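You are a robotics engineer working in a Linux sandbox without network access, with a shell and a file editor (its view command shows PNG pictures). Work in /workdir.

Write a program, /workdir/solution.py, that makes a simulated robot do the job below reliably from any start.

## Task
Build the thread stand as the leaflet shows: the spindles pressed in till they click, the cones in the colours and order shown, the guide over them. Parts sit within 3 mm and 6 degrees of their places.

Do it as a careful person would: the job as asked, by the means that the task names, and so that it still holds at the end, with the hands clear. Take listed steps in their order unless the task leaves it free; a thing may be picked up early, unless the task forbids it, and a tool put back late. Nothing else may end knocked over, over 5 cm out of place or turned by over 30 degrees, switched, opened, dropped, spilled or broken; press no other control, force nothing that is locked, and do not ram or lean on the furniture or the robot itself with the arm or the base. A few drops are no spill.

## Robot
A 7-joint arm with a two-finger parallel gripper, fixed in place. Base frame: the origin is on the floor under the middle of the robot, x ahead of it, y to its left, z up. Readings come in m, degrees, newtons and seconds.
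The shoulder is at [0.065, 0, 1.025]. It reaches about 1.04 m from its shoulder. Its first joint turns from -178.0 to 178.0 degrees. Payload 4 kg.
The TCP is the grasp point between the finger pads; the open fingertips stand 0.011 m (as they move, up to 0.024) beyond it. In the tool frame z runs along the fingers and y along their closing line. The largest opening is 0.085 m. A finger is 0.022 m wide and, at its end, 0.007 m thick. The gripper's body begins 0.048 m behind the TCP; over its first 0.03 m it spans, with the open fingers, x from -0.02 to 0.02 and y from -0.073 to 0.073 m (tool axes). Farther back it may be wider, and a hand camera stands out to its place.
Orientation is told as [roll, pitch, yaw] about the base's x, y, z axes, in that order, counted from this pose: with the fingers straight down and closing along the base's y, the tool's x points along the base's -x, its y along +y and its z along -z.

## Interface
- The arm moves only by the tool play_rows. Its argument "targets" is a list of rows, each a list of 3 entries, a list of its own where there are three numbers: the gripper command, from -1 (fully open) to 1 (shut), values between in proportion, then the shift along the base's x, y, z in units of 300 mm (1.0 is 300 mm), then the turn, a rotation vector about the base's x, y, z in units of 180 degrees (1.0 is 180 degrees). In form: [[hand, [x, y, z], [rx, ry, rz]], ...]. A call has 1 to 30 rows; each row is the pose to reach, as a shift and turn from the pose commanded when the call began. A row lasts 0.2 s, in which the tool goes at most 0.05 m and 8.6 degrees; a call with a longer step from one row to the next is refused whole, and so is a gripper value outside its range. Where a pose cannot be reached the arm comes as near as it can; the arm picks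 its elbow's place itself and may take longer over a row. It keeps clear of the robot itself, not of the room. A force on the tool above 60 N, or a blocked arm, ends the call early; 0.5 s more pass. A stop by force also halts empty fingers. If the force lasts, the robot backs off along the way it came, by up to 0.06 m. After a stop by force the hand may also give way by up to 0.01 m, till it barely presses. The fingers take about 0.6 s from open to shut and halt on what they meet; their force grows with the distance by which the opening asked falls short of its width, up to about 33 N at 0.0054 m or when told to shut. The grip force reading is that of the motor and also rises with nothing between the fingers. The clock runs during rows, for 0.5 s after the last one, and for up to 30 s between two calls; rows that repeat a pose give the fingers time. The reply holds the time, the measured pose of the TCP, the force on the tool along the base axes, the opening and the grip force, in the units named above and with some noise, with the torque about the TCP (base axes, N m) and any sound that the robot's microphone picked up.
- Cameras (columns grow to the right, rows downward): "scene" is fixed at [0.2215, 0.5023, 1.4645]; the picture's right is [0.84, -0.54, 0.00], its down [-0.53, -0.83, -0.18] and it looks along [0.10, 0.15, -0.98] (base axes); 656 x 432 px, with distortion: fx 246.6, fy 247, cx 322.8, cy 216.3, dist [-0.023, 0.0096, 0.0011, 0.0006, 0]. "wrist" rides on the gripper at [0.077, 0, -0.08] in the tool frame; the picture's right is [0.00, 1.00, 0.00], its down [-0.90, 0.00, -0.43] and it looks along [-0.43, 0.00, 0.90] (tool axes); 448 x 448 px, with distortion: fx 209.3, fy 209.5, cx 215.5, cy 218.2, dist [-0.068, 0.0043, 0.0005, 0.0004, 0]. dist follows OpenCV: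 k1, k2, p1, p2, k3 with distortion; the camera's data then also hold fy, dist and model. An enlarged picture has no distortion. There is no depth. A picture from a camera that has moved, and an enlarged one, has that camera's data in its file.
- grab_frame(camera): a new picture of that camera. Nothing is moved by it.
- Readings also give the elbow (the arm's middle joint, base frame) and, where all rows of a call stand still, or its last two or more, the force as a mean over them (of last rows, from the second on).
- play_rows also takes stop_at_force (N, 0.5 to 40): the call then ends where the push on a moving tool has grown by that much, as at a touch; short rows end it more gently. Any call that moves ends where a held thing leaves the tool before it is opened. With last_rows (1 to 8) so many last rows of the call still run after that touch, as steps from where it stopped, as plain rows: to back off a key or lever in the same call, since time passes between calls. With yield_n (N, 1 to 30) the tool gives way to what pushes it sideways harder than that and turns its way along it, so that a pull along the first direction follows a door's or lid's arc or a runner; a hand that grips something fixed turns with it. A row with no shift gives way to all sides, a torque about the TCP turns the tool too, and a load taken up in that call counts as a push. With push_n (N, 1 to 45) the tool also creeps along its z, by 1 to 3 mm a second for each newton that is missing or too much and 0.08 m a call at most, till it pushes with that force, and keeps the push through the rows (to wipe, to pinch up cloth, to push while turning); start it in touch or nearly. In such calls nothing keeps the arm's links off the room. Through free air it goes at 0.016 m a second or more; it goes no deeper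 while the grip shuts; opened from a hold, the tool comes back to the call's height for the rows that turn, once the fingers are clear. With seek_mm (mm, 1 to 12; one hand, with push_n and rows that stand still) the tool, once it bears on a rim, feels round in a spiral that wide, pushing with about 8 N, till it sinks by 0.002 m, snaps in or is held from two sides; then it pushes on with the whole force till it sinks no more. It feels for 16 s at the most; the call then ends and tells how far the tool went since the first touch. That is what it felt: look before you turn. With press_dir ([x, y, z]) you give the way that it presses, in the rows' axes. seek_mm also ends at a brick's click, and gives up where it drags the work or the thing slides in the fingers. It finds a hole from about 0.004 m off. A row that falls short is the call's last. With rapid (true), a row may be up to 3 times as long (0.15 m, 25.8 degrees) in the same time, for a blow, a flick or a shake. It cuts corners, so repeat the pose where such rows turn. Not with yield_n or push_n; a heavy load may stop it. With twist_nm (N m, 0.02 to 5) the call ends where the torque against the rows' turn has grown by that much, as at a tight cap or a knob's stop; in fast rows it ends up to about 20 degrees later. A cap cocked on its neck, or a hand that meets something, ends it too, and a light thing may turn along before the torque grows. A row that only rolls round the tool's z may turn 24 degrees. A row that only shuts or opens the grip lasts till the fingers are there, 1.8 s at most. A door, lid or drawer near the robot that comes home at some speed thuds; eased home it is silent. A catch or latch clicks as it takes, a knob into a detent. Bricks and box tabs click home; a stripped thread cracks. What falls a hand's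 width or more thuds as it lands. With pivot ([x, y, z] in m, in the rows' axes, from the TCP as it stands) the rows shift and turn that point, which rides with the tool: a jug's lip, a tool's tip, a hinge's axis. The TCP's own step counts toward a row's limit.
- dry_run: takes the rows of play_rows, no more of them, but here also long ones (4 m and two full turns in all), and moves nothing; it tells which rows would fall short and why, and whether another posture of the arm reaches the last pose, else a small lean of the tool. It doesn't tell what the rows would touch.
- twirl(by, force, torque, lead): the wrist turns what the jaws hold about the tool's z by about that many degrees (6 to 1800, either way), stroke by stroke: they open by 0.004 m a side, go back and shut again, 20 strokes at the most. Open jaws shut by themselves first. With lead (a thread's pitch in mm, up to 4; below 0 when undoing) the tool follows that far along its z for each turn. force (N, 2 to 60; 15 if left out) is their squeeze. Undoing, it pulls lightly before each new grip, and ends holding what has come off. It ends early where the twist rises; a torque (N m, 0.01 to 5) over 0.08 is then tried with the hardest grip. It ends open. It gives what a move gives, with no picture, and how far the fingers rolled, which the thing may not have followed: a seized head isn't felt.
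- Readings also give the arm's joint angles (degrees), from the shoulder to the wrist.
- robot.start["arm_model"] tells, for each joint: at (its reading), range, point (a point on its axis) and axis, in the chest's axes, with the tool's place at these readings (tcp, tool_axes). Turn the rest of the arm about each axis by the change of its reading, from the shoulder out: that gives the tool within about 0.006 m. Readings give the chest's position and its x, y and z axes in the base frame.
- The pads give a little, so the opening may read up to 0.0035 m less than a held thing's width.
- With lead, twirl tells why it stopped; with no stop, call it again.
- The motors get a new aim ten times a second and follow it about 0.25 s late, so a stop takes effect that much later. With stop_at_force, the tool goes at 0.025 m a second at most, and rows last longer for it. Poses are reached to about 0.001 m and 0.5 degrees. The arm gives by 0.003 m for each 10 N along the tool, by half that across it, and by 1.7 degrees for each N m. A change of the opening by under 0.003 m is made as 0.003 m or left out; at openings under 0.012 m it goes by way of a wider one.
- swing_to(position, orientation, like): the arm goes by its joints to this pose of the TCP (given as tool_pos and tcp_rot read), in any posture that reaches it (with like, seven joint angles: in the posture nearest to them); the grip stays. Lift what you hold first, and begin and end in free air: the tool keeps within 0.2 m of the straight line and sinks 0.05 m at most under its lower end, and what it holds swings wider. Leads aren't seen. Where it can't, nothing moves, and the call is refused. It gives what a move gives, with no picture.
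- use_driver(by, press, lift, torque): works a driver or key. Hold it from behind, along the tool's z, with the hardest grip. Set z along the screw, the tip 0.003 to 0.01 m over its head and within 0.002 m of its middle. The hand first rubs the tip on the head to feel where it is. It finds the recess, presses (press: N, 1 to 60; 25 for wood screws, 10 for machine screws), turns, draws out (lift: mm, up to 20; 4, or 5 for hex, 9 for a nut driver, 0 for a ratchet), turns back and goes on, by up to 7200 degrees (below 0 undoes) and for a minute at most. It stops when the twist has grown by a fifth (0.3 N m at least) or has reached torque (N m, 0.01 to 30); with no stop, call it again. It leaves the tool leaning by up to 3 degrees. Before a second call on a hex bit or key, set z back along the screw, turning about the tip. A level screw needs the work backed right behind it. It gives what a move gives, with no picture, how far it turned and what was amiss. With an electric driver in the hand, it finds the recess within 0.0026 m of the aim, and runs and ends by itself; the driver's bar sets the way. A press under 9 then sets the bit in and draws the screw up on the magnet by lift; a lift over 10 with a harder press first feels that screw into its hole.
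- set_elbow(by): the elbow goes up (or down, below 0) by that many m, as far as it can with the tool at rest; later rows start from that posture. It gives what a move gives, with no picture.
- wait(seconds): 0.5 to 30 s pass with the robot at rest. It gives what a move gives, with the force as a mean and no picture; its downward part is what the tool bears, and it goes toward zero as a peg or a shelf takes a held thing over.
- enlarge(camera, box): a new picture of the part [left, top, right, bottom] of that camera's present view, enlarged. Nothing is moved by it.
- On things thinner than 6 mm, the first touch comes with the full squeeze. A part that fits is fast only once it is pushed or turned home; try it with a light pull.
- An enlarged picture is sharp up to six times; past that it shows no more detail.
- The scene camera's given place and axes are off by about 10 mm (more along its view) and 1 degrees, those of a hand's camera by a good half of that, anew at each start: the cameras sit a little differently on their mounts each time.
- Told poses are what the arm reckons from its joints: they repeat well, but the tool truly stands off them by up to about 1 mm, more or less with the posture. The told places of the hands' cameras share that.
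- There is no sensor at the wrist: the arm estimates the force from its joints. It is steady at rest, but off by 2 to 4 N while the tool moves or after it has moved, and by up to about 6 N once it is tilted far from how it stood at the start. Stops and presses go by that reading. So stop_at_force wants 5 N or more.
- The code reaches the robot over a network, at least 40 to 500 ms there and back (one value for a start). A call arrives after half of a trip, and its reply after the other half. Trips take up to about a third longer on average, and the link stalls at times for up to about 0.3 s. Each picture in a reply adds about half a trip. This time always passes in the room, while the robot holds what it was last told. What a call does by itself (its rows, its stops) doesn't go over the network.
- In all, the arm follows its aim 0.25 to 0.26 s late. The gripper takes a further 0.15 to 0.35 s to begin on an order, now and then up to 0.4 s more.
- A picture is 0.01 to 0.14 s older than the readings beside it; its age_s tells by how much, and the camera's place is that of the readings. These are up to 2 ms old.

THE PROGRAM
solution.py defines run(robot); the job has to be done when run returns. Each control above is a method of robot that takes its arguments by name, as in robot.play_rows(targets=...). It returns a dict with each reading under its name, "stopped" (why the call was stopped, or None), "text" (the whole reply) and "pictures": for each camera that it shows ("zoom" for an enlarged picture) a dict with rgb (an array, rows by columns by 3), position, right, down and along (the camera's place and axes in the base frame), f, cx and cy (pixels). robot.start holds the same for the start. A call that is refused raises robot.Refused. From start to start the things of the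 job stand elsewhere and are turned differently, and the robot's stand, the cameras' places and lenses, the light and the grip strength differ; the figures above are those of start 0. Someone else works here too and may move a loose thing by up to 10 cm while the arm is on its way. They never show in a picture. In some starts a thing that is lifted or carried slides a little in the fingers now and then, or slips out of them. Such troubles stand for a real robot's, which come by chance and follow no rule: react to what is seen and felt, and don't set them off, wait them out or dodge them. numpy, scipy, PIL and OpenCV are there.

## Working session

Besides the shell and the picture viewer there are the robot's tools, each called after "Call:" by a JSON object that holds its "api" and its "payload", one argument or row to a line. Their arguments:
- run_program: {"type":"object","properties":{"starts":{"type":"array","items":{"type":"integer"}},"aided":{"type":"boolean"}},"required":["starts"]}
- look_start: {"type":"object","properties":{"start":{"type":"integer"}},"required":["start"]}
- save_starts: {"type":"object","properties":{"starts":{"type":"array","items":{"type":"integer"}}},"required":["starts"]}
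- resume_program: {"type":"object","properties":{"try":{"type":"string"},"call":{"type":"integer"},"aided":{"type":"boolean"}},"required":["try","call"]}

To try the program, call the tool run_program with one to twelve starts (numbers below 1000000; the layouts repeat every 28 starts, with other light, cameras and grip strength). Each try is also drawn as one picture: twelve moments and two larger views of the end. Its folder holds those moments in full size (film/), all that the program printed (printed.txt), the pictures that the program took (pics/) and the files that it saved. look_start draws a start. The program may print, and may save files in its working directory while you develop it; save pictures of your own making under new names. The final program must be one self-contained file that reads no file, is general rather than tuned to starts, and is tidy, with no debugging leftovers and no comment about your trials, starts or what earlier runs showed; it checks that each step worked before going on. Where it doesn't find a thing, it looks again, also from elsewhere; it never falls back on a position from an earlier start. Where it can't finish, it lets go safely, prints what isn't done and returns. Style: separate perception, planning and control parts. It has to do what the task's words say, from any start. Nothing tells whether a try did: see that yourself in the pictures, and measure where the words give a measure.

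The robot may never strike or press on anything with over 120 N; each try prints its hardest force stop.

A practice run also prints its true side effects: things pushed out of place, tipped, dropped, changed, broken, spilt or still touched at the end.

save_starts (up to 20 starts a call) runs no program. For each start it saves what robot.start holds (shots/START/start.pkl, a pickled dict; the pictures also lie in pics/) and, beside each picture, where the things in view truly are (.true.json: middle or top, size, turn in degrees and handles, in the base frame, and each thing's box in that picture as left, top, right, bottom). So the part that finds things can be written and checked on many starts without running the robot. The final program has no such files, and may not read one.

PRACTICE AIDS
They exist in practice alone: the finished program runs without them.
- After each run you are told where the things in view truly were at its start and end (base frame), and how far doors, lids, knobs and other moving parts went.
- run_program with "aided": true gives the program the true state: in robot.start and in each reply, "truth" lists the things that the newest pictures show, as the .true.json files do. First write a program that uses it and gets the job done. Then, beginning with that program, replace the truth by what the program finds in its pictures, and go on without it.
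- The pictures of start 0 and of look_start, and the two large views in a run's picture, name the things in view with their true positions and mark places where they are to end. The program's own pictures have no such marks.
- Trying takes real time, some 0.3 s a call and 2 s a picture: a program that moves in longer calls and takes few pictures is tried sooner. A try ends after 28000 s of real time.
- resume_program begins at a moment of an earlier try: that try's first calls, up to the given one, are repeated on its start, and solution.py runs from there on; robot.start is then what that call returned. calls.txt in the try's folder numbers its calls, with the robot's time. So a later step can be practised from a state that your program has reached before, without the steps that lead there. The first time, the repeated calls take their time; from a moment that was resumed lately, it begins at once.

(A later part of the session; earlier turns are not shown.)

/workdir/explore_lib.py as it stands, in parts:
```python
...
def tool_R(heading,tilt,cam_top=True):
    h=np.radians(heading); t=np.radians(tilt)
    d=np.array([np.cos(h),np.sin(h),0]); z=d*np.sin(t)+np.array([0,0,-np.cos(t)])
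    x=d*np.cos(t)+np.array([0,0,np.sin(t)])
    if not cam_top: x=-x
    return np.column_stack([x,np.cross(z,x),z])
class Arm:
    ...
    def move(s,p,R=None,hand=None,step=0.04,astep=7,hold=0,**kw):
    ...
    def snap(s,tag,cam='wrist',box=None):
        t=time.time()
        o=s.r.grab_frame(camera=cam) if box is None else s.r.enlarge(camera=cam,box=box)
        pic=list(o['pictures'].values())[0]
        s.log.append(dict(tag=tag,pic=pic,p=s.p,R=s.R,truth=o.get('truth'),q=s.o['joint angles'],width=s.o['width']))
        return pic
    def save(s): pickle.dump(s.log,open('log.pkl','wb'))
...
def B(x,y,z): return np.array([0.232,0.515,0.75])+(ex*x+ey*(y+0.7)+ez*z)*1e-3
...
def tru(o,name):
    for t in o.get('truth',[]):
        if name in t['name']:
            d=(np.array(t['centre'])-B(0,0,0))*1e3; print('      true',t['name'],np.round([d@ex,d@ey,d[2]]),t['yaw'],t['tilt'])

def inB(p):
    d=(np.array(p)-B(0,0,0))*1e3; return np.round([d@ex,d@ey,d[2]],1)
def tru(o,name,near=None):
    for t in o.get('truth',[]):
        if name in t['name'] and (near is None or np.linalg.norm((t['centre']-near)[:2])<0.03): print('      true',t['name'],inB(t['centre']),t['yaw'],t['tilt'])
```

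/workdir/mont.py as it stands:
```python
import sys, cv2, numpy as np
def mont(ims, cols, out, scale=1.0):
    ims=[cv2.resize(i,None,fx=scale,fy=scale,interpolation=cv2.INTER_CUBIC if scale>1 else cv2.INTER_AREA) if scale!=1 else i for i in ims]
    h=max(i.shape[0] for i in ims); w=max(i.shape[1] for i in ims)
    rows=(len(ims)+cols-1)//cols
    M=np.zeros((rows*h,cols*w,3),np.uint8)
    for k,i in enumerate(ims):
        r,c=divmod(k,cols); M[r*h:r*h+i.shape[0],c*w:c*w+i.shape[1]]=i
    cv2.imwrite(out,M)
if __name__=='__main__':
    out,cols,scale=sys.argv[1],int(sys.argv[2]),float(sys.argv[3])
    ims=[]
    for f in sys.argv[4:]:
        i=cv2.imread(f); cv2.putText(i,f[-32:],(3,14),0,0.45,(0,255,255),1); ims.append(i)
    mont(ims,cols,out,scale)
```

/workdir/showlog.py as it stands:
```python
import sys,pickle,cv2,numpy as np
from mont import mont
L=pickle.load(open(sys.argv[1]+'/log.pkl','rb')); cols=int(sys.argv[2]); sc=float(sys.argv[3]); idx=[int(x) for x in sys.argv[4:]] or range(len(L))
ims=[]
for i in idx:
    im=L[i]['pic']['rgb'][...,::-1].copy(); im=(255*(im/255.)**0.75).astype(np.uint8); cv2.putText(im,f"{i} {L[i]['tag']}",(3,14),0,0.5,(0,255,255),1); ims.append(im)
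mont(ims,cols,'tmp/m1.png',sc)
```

Call:
{"api": "resume_program", "payload": {
  "try": "runs/009_start0",
  "call": 61,
  "aided": true
}}

```text
start 0: the program ran to its end; ended at 123 s after 42 calls; force stops 0; side effects: none; picture: runs/010_start0/film.png
truly, at the start (base frame, m): cone holder middle [0.295, 0.337, 0.77], turned 129.0 degrees; white thread cone middle [-0.003, 0.714, 0.805], turned 73.0 degrees; cone holder middle [0.404, 0.177, 0.766], turned 115.0 degrees; red thread cone middle [0.219, 0.862, 0.761], turned -59.0 degrees; cone holder middle [0.389, 0.372, 0.77], turned -45.0 degrees; yellow thread cone middle [-0.07, 0.632, 0.805], turned 146.0 degrees; cone holder middle [0.451, 0.31, 0.77], turned -45.0 degrees; blue thread cone middle [0.115, 0.705, 0.805], turned -19.0 degrees; mast middle [0.222, 0.505, 0.764], turned -132.0 degrees; thread guide middle [0.169, 0.452, 0.77], turned -45.0 degrees; spindle middle [0.437, 0.458, 0.805], turned -45.0 degrees; spindle middle [0.467, 0.428, 0.805], turned -45.0 degrees; spindle middle [0.498, 0.398, 0.805], turned -45.0 degrees; spindle middle [0.528, 0.367, 0.805], turned -45.0 degrees; green thread cone middle [0.065, 0.766, 0.805], turned -45.0 degrees; thread stand job board middle [0.232, 0.515, 0.758], turned -45.0 degrees
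truly, at the end (base frame, m): white thread cone middle [-0.003, 0.714, 0.805], turned 73.0 degrees; cone holder middle [0.404, 0.177, 0.766], turned 115.0 degrees; red thread cone middle [0.219, 0.862, 0.761], turned -59.0 degrees; cone holder middle [0.355, 0.481, 0.788], turned -45.0 degrees; yellow thread cone middle [-0.07, 0.632, 0.805], turned 146.0 degrees; cone holder middle [0.451, 0.31, 0.77], turned -45.0 degrees; blue thread cone middle [0.355, 0.481, 0.827], turned -23.0 degrees; mast middle [0.312, 0.595, 0.888], turned 45.0 degrees; thread guide middle [0.292, 0.575, 1.001], turned -45.0 degrees; spindle middle [0.467, 0.428, 0.805], turned -45.0 degrees; spindle middle [0.498, 0.398, 0.805], turned -45.0 degrees; spindle middle [0.528, 0.367, 0.805], turned -45.0 degrees; thread stand leaflet middle [0.42, 0.698, 0.873], turned -44.0 degrees; thread stand base middle [0.287, 0.57, 0.773], turned -45.0 degrees; thread stand job board middle [0.232, 0.515, 0.758], turned -45.0 degrees; green thread cone middle [0.065, 0.766, 0.805], turned -45.0 degrees
0.35 -0.03] None [49, 42, -50, 112, 71, 46, -98] [0.5, -1.1, 1.3] 0.0 0.0452 t 102.9 real 3.0
move [  0.  -66.7  29.5]  err [-1.  -0.2  0.1] [-0.15  0.28  0.03] None [54, 47, -42, 115, 83, 42, -110] [0.2, 0.1, 1.6] 0.1 0.0452 t 104.8 real 2.7
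move [  0.  -66.7  29.5]  err [-0.4 -0.   0.2] [-0.07  0.21 -0.07] None [54, 47, -42, 115, 83, 42, -109] [0.5, -0.6, 1.5] 32.8 0.0204 t 106.6 real 4.5
move [  0.  -66.7 319.5]  err [-0.1 -0.   0.8] [-0.07  0.21 -0.07] None [36, 26, -69, 90, 42, 73, -66] [1.3, -0.5, 0.4] 33.0 0.0204 t 109.1 real 6.0
      true thread guide [ -0.  -89.8 311. ] -45.0 0
move [ -0.   82.3 296.5]  err [-0.5  0.3 -0.6] [-0.07  0.21  0.03] None [44, 42, -60, 67, 52, 77, -55] [-0.1, -2.8, -0.8] 32.3 0.0204 t 111.1 real 4.3
move [ -0.  113.7 287.5]  err [-0.3  0.  -0.5] [-0.08  0.35  0.07] None [46, 46, -58, 62, 53, 78, -51] [0.8, -0.9, -0.4] 33.0 0.0204 t 112.7 real 3.0
      true thread guide [ -0.7  90.5 278. ] -45.0 0
      true mast [  0.  115.3 138. ] 45.0 180
move [ -0.  113.7 245.5]  err [-0.6  0.7 16.2] [-0.15  0.28  0.03] stopped in row 5: th [46, 47, -58, 65, 54, 75, -54] [-0.2, -1.7, 2.0] 32.3 0.0204 t 115.3 real 10.6
[ -0.9 116.5 266.2]
      true thread guide [ -0.7  90.5 252. ] -45.0 0
move [ -0.9 113.8 258.7]  err [-0.4 -0.6  3. ] [ 0.21 -0.21 -0.1 ] None [46, 47, -58, 66, 54, 74, -54] [1.4, -1.4, 4.7] 33.1 0.0204 t 116.2 real 5.5
[ -0.8 115.8 266.2]
move [ -0.9 113.8 255.7]  err [ 0.1 -0.4  6. ] [ 0.35 -0.22 -0.07] None [45, 46, -58, 66, 54, 74, -54] [1.3, -1.3, 9.1] 32.8 0.0204 t 117.1 real 4.4
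[ -0.6 116.3 266.2]
move [ -0.9 113.8 252.7]  err [0.  0.5 9. ] [ 0.49 -0.36 -0.07] None [46, 46, -58, 66, 54, 74, -54] [0.8, 0.0, 12.7] 33.1 0.0204 t 118.0 real 7.2
[ -1.3 116.9 266.2]
move [ -0.9 113.8 249.7]  err [ 0.2  0.2 12. ] [ 0.7  -0.43 -0.13] None [45, 46, -58, 66, 54, 74, -54] [0.1, -0.4, 15.8] 32.6 0.0204 t 119.1 real 5.8
[ -0.9 116.8 266.2]
      true thread guide [ -1.4  91.2 252. ] -45.0 1
move [ -0.9 113.8 261.7]  err [ 0.2 -0.9 -0. ] [ 0.07 -0.07 -0.1 ] None [46, 46, -58, 65, 54, 74, -54] [1.2, -0.2, 1.2] 32.9 0.0204 t 120.1 real 4.4
move [ -0.9 113.8 261.7]  err [ 0.2 -0.9 -0.1] [ 0.07 -0.07 -0.1 ] None [46, 46, -58, 65, 54, 74, -54] [1.3, -0.3, 0.8] 0.1 0.0448 t 121.4 real 4.5
move [ -0.9 113.8 321.7]  err [ 0.3 -0.9  0.2] [ 0.14 -0.   -0.07] None [48, 44, -58, 56, 51, 82, -48] [0.7, -1.1, 0.8] 0.0 0.0448 t 122.5 real 1.8
      true thread guide [  0.   84.2 251. ] -45.0 4
      true mast [  0.  112.4 138. ] 45.0 179
```

```bash
cd /workdir; head -28 runs/010_start0/printed.txt | cut -c1-170; python3 showlog.py runs/010_start0 4 1.0 0 1 2 3 4 5 6 7 8 9 10 11
```

```text
move [  0.   0. 200.]  err [ 0.   0.2 -0.3] [-0.1 -0.   0.1] None [64, 37, -14, 73, 9, 71, 12] [0.3, -1.9, -0.6] 0.1 0.0348 t 73.3 real 3.8
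move [-40.6 -14.  104.6]  err [0.  0.1 0. ] [-0.13 -0.01 -0.05] None [81, 58, -14, 57, 31, 89, 37] [-0.7, -0.3, 2.1] 0.0 0.0348 t 75.8 real 3.5
move [-40.6 -14.   24.6]  err [0.4 0.2 1.2] [-0.14 -0.14 -0.1 ] None [82, 64, -13, 60, 32, 81, 34] [1.0, -1.5, 5.4] 0.2 0.0348 t 77.6 real 2.8
move [-40.6 -14.   24.6]  err [-0.6  1.   2.2] [-0.01 -0.13 -0.05] None [82, 64, -13, 59, 32, 81, 34] [-1.6, -1.3, 7.1] 33.1 0.012 t 79.1 real 4.2
move [-40.6 -14.  184.6]  err [ 0.1  0.3 -0.3] [-0.07 -0.07 -0.1 ] None [82, 53, -14, 51, 30, 98, 41] [0.0, -0.9, -0.4] 32.4 0.012 t 80.8 real 4.7
      true mast [  0.7 -14.1 172. ] 68.0 90
move [ -0.  -40.6 236.6]  err [-0.1  0.2 -0.7] [0.13 0.13 0.35] None [72, 27, -36, 131, 109, 65, -146] [2.2, -2.3, 1.9] 32.9 0.012 t 87.3 real 18.3
move [ -0.  105.8 214.6]  err [-0.   0.4 -0.4] [-0.07  0.07  0.  ] None [61, 38, -30, 113, 121, 54, -137] [0.0, -3.0, 1.2] 32.8 0.012 t 88.8 real 4.7
      true mast [ -0.7 118.8 172. ] 45.0 180
move [ -0.  105.8 170.6]  err [ 0.5  0.3 36.8] [ 0.17 -0.11 -0.01] stopped in row 2: th [61, 39, -30, 114, 122, 55, -138] [0.5, -2.7, 1.9] 32.7 0.012 t 91.3 real 5.2
[  0.1 117.   46.8]
      true mast [ -0.7 118.8 166. ] 45.0 180
move [  0.1 106.4 204.4]  err [-0.2  0.3  3.1] [-0.38  0.18  0.04] None [61, 39, -30, 113, 122, 54, -138] [0.8, -2.9, 5.9] 32.7 0.012 t 92.4 real 4.8
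[ -0.2 117.   46.9]
move [  0.1 106.4 201.4]  err [-0.4  0.3  6.1] [-0.28  0.15  0.02] None [61, 39, -30, 113, 122, 54, -138] [0.5, -3.7, 9.5] 32.8 0.012 t 93.5 real 5.9
[ -0.4 116.9  46.9]
move [  0.1 106.4 198.4]  err [-0.2  1.   9.2] [-0.07 -0.07 -0.08] None [61, 39, -30, 113, 122, 55, -138] [0.9, -4.2, 13.0] 33.1 0.012 t 94.7 real 5.2
[ -0.7 117.5  47. ]
move [  0.1 106.4 195.4]  err [-0.3  0.8 12.1] [ 0.28 -0.28 -0.1 ] None [61, 39, -30, 114, 123, 56, -139] [0.4, -4.0, 17.0] 33.2 0.012 t 95.8 real 5.4
[ -0.6 117.3  46.9]
      true mast [ -0.7 118.8 166. ] 45.0 180
move [  0.1 106.4 207.4]  err [-0.8 -0.3 -0.4] [-0.42  0.29  0.02] None [61, 39, -30, 113, 122, 54, -138] [0.9, -0.8, 0.1] 33.3 0.012 t 96.7 real 3.6
move [  0.1 106.4 207.4]  err [-0.6  0.3  0.2] [-0.39  0.32  0.11] None [61, 39, -30, 113, 122, 54, -138] [1.2, -0.9, 0.8] 0.0 0.0352 t 98.0 real 3.8
move [  0.1  53.4 235.6]  err [-0.6 -0.6  0.3] [-0.39  0.32  0.11] None [63, 32, -33, 120, 116, 57, -138] [2.3, -2.5, 1.2] 0.0 0.0352 t 99.2 real 4.9
      true mast [  0.  115.3 138. ] 45.0 180
move [ -0. -70. 200.]  err [-0.4 -0.6  0.8] [-0.14  0.14  0.1 ] None [77, 33, -37, 135, 110, 73, -155] [1.4, -1.8, 2.6] 0.0 0.0352 t 101.0 real 5.6
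move [  0.  -66.7  89.5]  err [-0.9  0.9  0.6] [-0.08  0.35 -0.03] None [49, 42, -50, 112, 71, 46, -98] [0.5, -1.1, 1.3] 0.0 0.0452 t 102.9 real 3.0
move [  0.  -66.7  29.5]  err [-1.  -0.2  0.1] [-0.15  0.28  0.03] None [54, 47, -42, 115, 83, 42, -110] [0.2, 0.1, 1.6] 0.1 0.0452 t 104.8 real 2.7
```

View /workdir/tmp/m1.png

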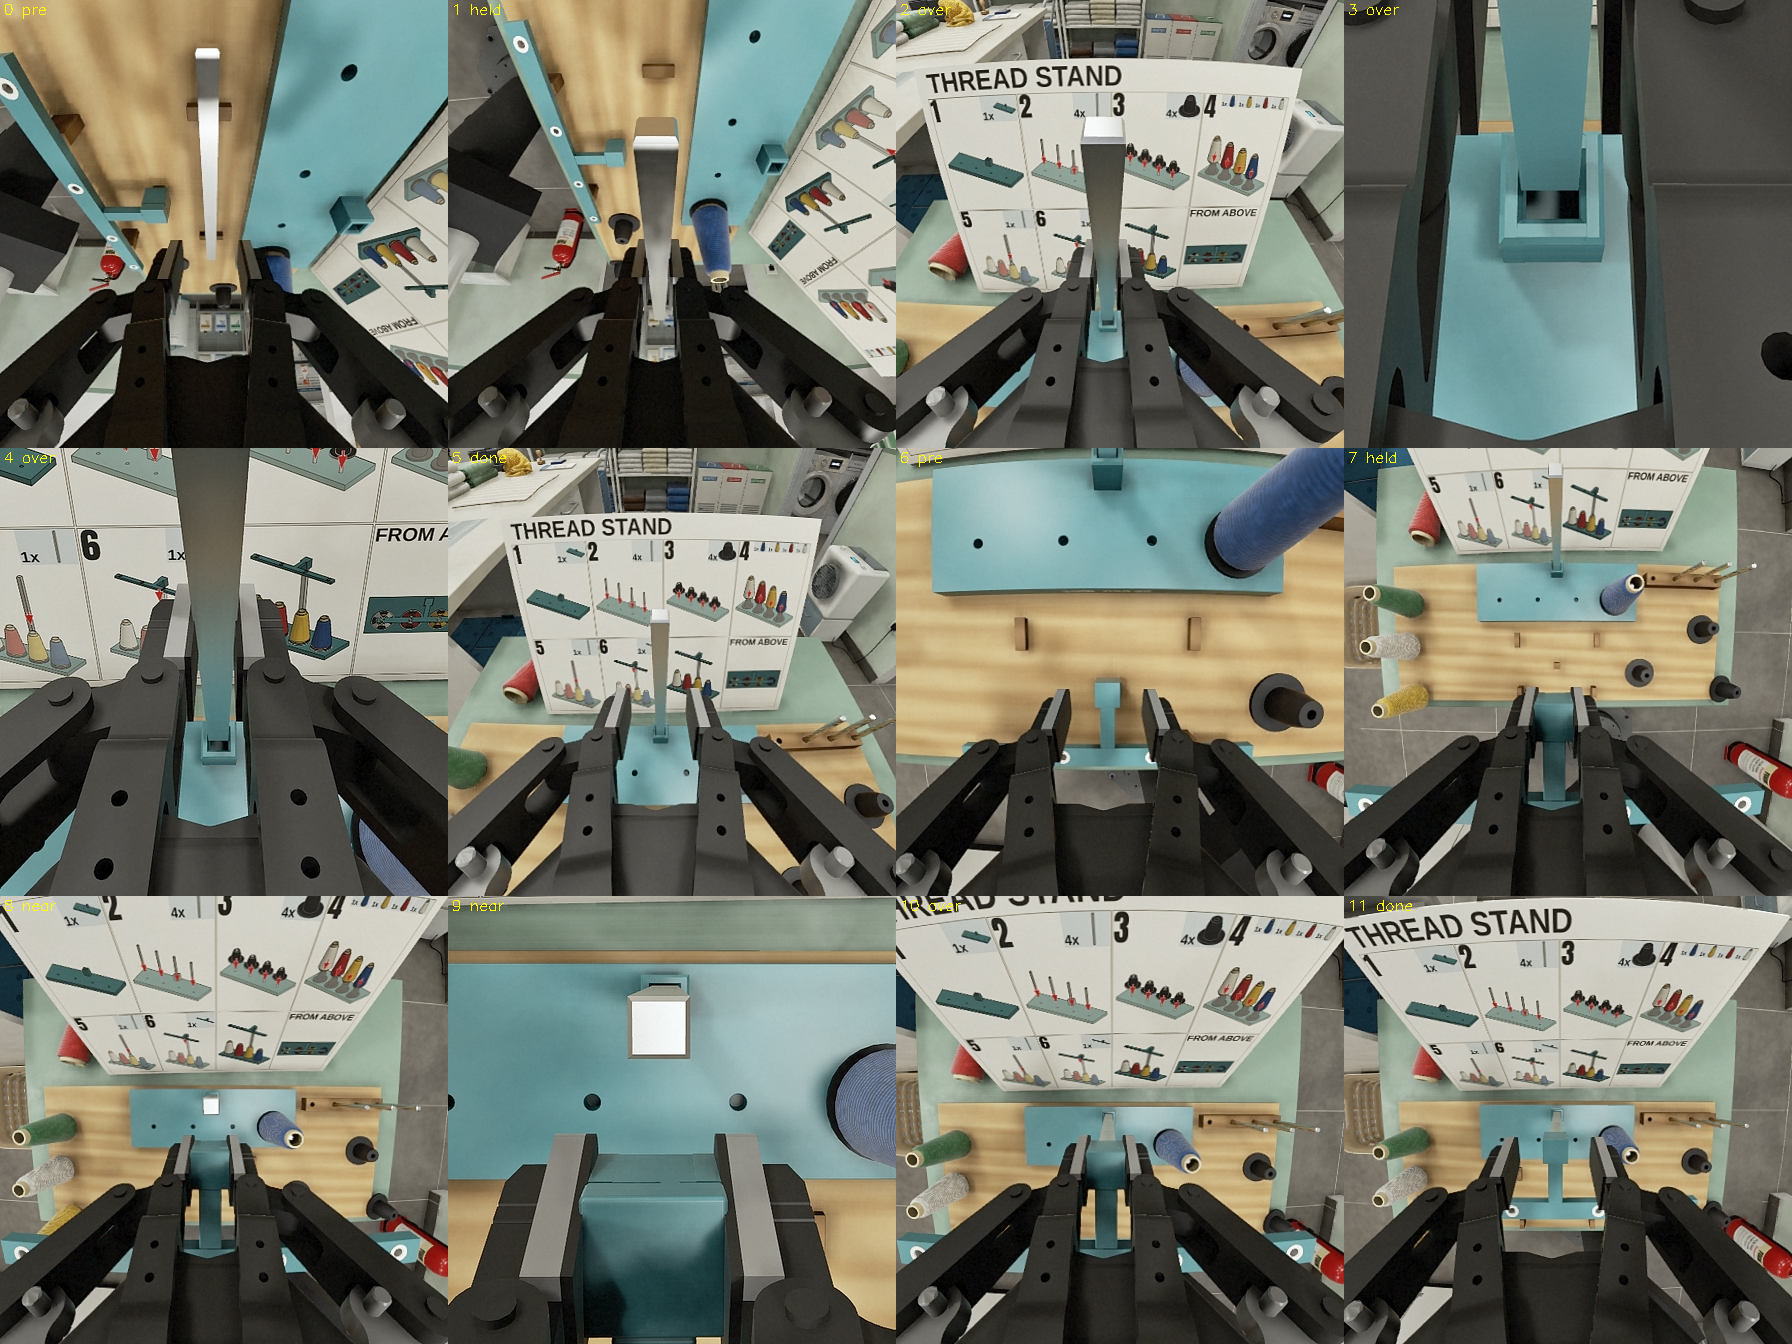

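View /workdir/runs/010_start0/film.png

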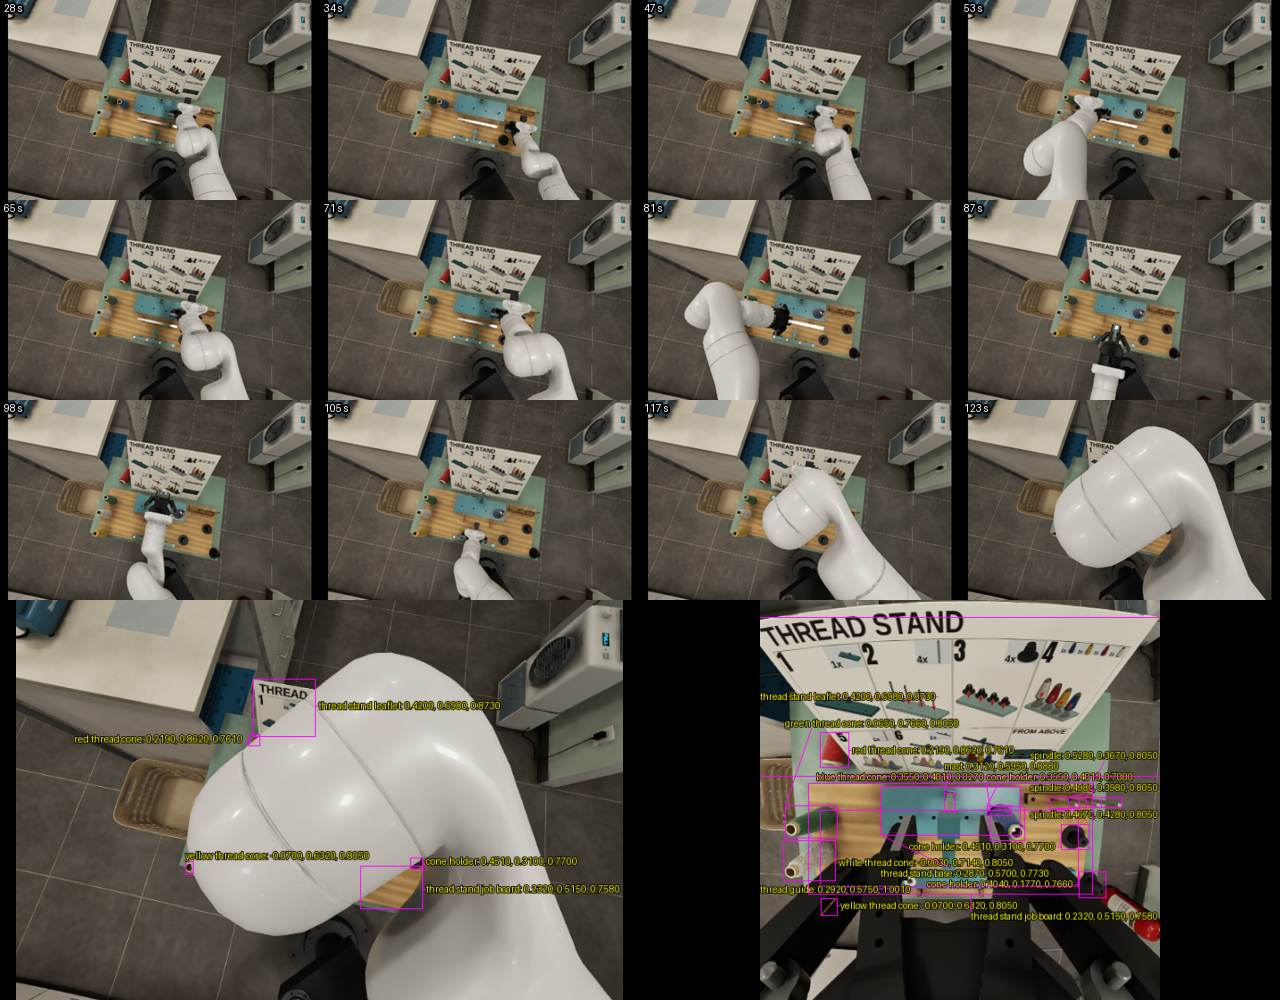

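```bash
cd /workdir; tail -3 runs/010_start0/calls.txt; cat explore_lib.py > solution.py; cat >> solution.py <<'E'
def run(robot):
    np.set_printoptions(suppress=True)
    a=Arm(robot); R=tool_R(45,0)
    a.move(B(0,110,266+24+25),R,hand=1); a.move(B(0,110,266+10),R,step=.01,stop_at_force=6)
    for k in range(5):
        o=a.move(a.cp-ez*0.006,step=.003); print(inB(a.p))
        if o['wrist_force'][2]>42: break
    a.move(B(0,110,266+24+25),R); a.move(B(0,40,330),tool_R(45,25),hand=-1); a.snap('after'); tru(a.o,'guide'); tru(a.o,'mast')
    # wrist through the scene camera's place
    a.move(np.array([0.2215,0.5023,1.10]),R)
    a.move(np.array([0.2215,0.5023,1.22]),R,step=.01,stop_at_force=8); a.snap('sc','scene')
    a.move(np.array([0.2215,0.40,1.10]),R)
    a.move(np.array([0.2215,0.50,1.20]),tool_R(90,100)); a.snap('cam')
    a.move(np.array([0.2215,0.50,1.25]),tool_R(90,170)); a.snap('cam')
    a.save()
E
```

```text
101 121.4 s play_rows
102 122.5 s play_rows
103 122.7 s grab_frame
```

Call:
{"api": "resume_program", "payload": {
  "try": "runs/010_start0",
  "call": 103,
  "aided": true
}}

```text
start 0: the program ran to its end; ended at 155 s after 18 calls; force stops 0; side effects: none; picture: runs/011_start0/film.png
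truly, at the start (base frame, m): cone holder middle [0.295, 0.337, 0.77], turned 129.0 degrees; white thread cone middle [-0.003, 0.714, 0.805], turned 73.0 degrees; cone holder middle [0.404, 0.177, 0.766], turned 115.0 degrees; red thread cone middle [0.219, 0.862, 0.761], turned -59.0 degrees; cone holder middle [0.389, 0.372, 0.77], turned -45.0 degrees; yellow thread cone middle [-0.07, 0.632, 0.805], turned 146.0 degrees; cone holder middle [0.451, 0.31, 0.77], turned -45.0 degrees; blue thread cone middle [0.115, 0.705, 0.805], turned -19.0 degrees; mast middle [0.222, 0.505, 0.764], turned -132.0 degrees; thread guide middle [0.169, 0.452, 0.77], turned -45.0 degrees; spindle middle [0.437, 0.458, 0.805], turned -45.0 degrees; spindle middle [0.467, 0.428, 0.805], turned -45.0 degrees; spindle middle [0.498, 0.398, 0.805], turned -45.0 degrees; spindle middle [0.528, 0.367, 0.805], turned -45.0 degrees; green thread cone middle [0.065, 0.766, 0.805], turned -45.0 degrees; thread stand job board middle [0.232, 0.515, 0.758], turned -45.0 degrees
truly, at the end (base frame, m): white thread cone middle [-0.003, 0.714, 0.805], turned 73.0 degrees; cone holder middle [0.404, 0.177, 0.766], turned 115.0 degrees; red thread cone middle [0.219, 0.862, 0.761], turned -59.0 degrees; cone holder middle [0.355, 0.481, 0.788], turned -46.0 degrees; yellow thread cone middle [-0.07, 0.632, 0.805], turned 146.0 degrees; cone holder middle [0.451, 0.31, 0.77], turned -45.0 degrees; blue thread cone middle [0.353, 0.48, 0.827], turned -20.0 degrees; mast middle [0.282, 0.554, 0.79], turned 43.0 degrees; thread guide middle [0.167, 0.451, 0.778], turned -46.0 degrees; spindle middle [0.467, 0.428, 0.805], turned -45.0 degrees; spindle middle [0.498, 0.398, 0.805], turned -45.0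 degrees; spindle middle [0.528, 0.367, 0.805], turned -45.0 degrees
move [  0. 110. 315.]  err [0.4 0.  0.4] [-0.07  0.07 -0.1 ] None [65, 60, -49, 6, 46, 115, -26] [-1.5, -0.8, 0.7] 33.1 0.012 t 123.8 real 8.7
move [  0. 110. 276.]  err [0.2 0.3 0.6] [ 0.   0.  -0.1] None [58, 58, -51, 26, 43, 105, -33] [0.1, -1.7, -0.1] 33.0 0.012 t 126.0 real 5.8
move [  0. 110. 270.]  err [0.8 0.4 0.5] [-0.07 -0.07 -0.1 ] None [58, 58, -51, 27, 43, 104, -34] [0.0, -0.9, -1.0] 32.9 0.012 t 127.3 real 2.9
[  0.3 110.9 270.5]
move [  0. 110. 264.]  err [0.5 0.8 0. ] [-0.07 -0.07 -0.2 ] None [57, 58, -51, 29, 42, 102, -35] [1.3, -1.2, 1.5] 33.0 0.012 t 128.7 real 2.8
[ -0.2 111.  264. ]
move [  0. 110. 258.]  err [ 0.8  0.5 -0.1] [-0.14  0.   -0.1 ] None [56, 58, -51, 30, 42, 101, -35] [-0.2, -0.8, -0.3] 32.4 0.012 t 130.0 real 2.9
[  0.2 111.  257.9]
move [  0. 110. 252.]  err [0.2 0.2 0.6] [-0.07 -0.07 -0.1 ] None [56, 58, -51, 32, 42, 100, -36] [1.2, -0.1, -0.4] 32.9 0.012 t 131.3 real 3.1
[ -0.  110.3 252.6]
move [  0. 110. 246.]  err [0.5 0.6 0.6] [-0.07 -0.07 -0.1 ] None [56, 58, -51, 33, 42, 99, -36] [0.5, -0.5, 1.9] 33.0 0.012 t 132.6 real 3.5
[ -0.1 110.8 246.6]
move [  0. 110. 315.]  err [ 0.1 -0.1  0.5] [-0.07 -0.07 -0.1 ] None [65, 60, -47, 7, 44, 115, -26] [-1.5, -0.5, -1.5] 33.0 0.012 t 133.9 real 2.9
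move [  0.  40. 330.] thud err [0.4 0.1 1. ] [ 0.21 -0.21 -0.2 ] None [44, 31, -56, 77, 47, 70, -58] [0.5, -1.1, 0.5] 0.1 0.0852 t 136.0 real 5.3
      true thread guide [ -0.7 -91.9  28. ] -46.0 13
      true mast [ 7.8 62.2 40. ] 43.0 107
move [  1.6 -17.1 350. ]  err [-0.2  0.5  0.3] [ 0.35  0.07 -0.1 ] None [49, 40, -57, 54, 33, 100, -48] [1.2, 0.7, 0.0] 0.1 0.0852 t 137.9 real 2.4
move [  1.6 -17.1 470. ]  err [ 0.3 -1.4 -9.1] [ 1.55 -0.29 -0.29] None [69, 36, -9, 26, 6, 117, -29] [-0.6, -0.9, -0.1] 0.0 0.0852 t 144.9 real 10.0
move [ 73.9 -89.4 350. ]  err [-0.1 -1.1 -9.4] [ 1.7  -0.29 -0.29] None [58, 16, -14, 80, 3, 83, -26] [-0.2, -0.4, 1.0] 0.0 0.0852 t 147.0 real 2.9
move [  3.2 -18.7 450. ]  err [ 0.8 -1.6 -8.9] [1.2  0.18 0.72] None [66, 20, 21, 139, -139, 89, 160] [2.6, -4.7, 2.2] 0.0 0.0852 t 152.8 real 8.3
move [  3.2 -18.7 500. ]  err [  0.7  -0.9 -43.6] [-48.6   -0.77   0.52] None [56, 38, 2, 137, -146, 118, 175] [2.0, -4.8, 1.4] 0.1 0.0852 t 154.7 real 2.6
```

```bash
cd /workdir && ls && cat src/a_geometry.py
```

```text
dev.py
explore_lib.py
mont.py
pics
py
runs
shots
showlog.py
solution.py
src
start0
tab.py
tmp
"""Builds the thread stand of the leaflet: spindles, cone holders, cones, mast and guide.

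The file has five parts: geometry and the shapes of the kit, perception, planning, control, and the job.
Lengths are in metres and poses are 4 x 4 matrices in the robot's base frame unless a name says otherwise.
"""
import itertools
from dataclasses import dataclass, field

import cv2
import numpy as np
from scipy.spatial.transform import Rotation

# ======================================================================================================
# Geometry
# ======================================================================================================

MM = 0.001
DEG = np.pi / 180
EX, EY, UP = np.eye(3)


def unit(v):
    return v / np.maximum(np.linalg.norm(v, axis=-1, keepdims=True), 1e-12)


def turn(rotvec):
    return Rotation.from_rotvec(rotvec).as_matrix()


def turn_between(a, b):
    """Rotation vector, in base axes, that takes the orientation of pose a to that of pose b."""
    return Rotation.from_matrix(b[..., :3, :3] @ np.swapaxes(a[..., :3, :3], -1, -2)).as_rotvec()


def angle_between(a, b):
    return np.arccos(np.clip(np.sum(unit(a) * unit(b), axis=-1), -1, 1))


def pose(place=(0, 0, 0), axes=np.eye(3)):
    place, axes = np.asarray(place, float), np.asarray(axes, float)
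    out = np.zeros(np.broadcast_shapes(place.shape[:-1], axes.shape[:-2]) + (4, 4))
    out[..., :3, :3], out[..., :3, 3], out[..., 3, 3] = axes, place, 1
    return out


def inverse(frame):
    back = np.swapaxes(frame[..., :3, :3], -1, -2)
    return pose(-(back @ frame[..., :3, 3:])[..., 0], back)


def apply(frame, points):
    """Points of a frame (or of a stack of frames) in the outer axes."""
    points = np.asarray(points, float)
    if points.ndim == 1:
        return frame[..., :3, :3] @ points + frame[..., :3, 3]
    return points @ np.swapaxes(frame[..., :3, :3], -1, -2) + frame[..., None, :3, 3]


def shifted(frame, by):
    return pose(frame[..., :3, 3] + by, frame[..., :3, :3])


def nudge(step):
    """Pose of a small step: three shifts, then a rotation vector."""
    return pose(step[:3], turn(step[3:]))


def step_of(frame):
    return np.r_[frame[:3, 3], Rotation.from_matrix(frame[:3, :3]).as_rotvec()]


def axes_from(z, x_hint):
    """Right-handed axes with the given z, and x as near to the hint as can be."""
    z = unit(np.asarray(z, float))
    y = unit(np.cross(z, x_hint))
    return np.stack([np.cross(y, z), y, np.broadcast_to(z, y.shape)], axis=-1)


def heading(angle):
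    return np.stack([np.cos(angle), np.sin(angle), np.zeros_like(angle)], axis=-1)


def blend(a, b, shares):
    """Poses on the straight way from a to b."""
    shares = np.asarray(shares, float)[:, None]
    return pose(a[:3, 3] + shares * (b[:3, 3] - a[:3, 3]), turn(shares * turn_between(a, b)) @ a[:3, :3])


class Box:
    """Convex piece given by its limits along x, y and z, in millimetres."""

    def __init__(self, xs, ys, zs):
        self.low, self.high = np.array([xs, ys, zs], float).T * MM
        self.corners = np.array(list(itertools.product(*zip(self.low, self.high))))
        self.planes = np.vstack([np.c_[np.eye(3), -self.high], np.c_[-np.eye(3), self.low]])

    def lines(self, _eye):
        return [(self.corners[i], self.corners[i | bit]) for i in range(8) for bit in (1, 2, 4) if not i & bit]


class Frustum:
    """Convex piece of revolution about z, from (height, radius) to (height, radius), in millimetres."""

    def __init__(self, foot, head):
        (self.z0, self.r0), (self.z1, self.r1) = np.array([foot, head], float) * MM
        self.slope = (self.r1 - self.r0) / (self.z1 - self.z0)
        around = heading(np.arange(20) * np.pi / 10)
        self.corners = np.vstack([around * self.r0 + UP * self.z0, around * self.r1 + UP * self.z1])
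        sides = np.c_[around - UP * self.slope, np.full(20, self.slope * self.z0 - self.r0)]
        self.planes = np.vstack([sides / np.hypot(1, self.slope), [0, 0, 1, -self.z1], [0, 0, -1, self.z0]])

    def lines(self, eye):
        """The two straight lines of the outline as seen from the eye."""
        ratio = (self.r0 + self.slope * (eye[2] - self.z0)) / max(np.hypot(eye[0], eye[1]), 1e-9)
        if abs(ratio) >= 1:
            return []
        sides = heading(np.arctan2(eye[1], eye[0]) + np.arccos(ratio) * np.array([1, -1]))
        return [(side * self.r0 + UP * self.z0, side * self.r1 + UP * self.z1) for side in sides]


class Shape:
    """A union of convex pieces, with the edges by which it is recognised.

    outlined: pieces whose straight edges count; rings: circles about z (x, y, z, radius, in mm);
    loops: closed chains of straight edges (mm). Edges are sampled about every `spacing` mm.
    """

    def __init__(self, pieces, outlined=None, rings=(), loops=(), spacing=4):
        self.pieces = pieces
        self.outlined = pieces if outlined is None else outlined
        self.rings = np.array(rings, float).reshape(-1, 4) * MM
        loops = [np.array(loop, float) * MM for loop in loops]
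        self.segments = [pair for loop in loops for pair in zip(loop, np.roll(loop, -1, axis=0))]
        self.spacing = spacing * MM
        self.corners = np.vstack([piece.corners for piece in pieces])
        self.middle = (self.corners.min(0) + self.corners.max(0)) / 2
        self.radius = np.linalg.norm(self.corners - self.middle, axis=1).max()

    def distance(self, points):
        """Signed distance (a lower bound) of points given in the shape's frame."""
        return np.min([(points @ p.planes[:, :3].T + p.planes[:, 3]).max(-1) for p in self.pieces], axis=0)

    def hides(self, eye, points, margin=-0.4 * MM):
        """Which points lie behind the shape, grown by the margin, as seen from the eye (shape's frame)."""
        hidden = np.zeros(len(points), bool)
        for piece in self.pieces:
            gap = piece.planes[:, :3] @ eye + piece.planes[:, 3] - margin
            rate = (points - eye) @ piece.planes[:, :3].T
            at = -gap / np.where(np.abs(rate) < 1e-12, 1e-12, rate)
            enter = np.where(rate < 0, at, 0).max(1)
            leave = np.where(rate >= 0, at, 1).min(1)
            hidden |= enter < leave
        return hidden

    def edges(self, eye):
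        """Points and directions of the edges that show from the eye (shape's frame)."""
        points, ways = [], []
        for a, b in self.segments + [line for piece in self.outlined for line in piece.lines(eye)]:
            count = int(np.clip(np.linalg.norm(b - a) / self.spacing, 4, 30))
            points.append(a + (b - a) * np.linspace(0.5 / count + 0.03, 0.97 - 0.5 / count, count)[:, None])
            ways.append(np.tile(unit(b - a), (count, 1)))
        for x, y, z, radius in self.rings:
            count = int(np.clip(2 * np.pi * radius / self.spacing, 20, 48))
            around = heading(np.arange(count) * 2 * np.pi / count)
            points.append(around * radius + [x, y, z])
            ways.append(np.cross(UP, around))
        points, ways = np.vstack(points), np.vstack(ways)
        shown = ~self.hides(eye, points)
        return points[shown], ways[shown]


def lathe(profile):
    return [Frustum(a, b) for a, b in zip(profile, profile[1:]) if b[0] > a[0]]


def rectangle(xs, ys, z):
    return [(xs[0], ys[0], z), (xs[1], ys[0], z), (xs[1], ys[1], z), (xs[0], ys[1], z)]
```

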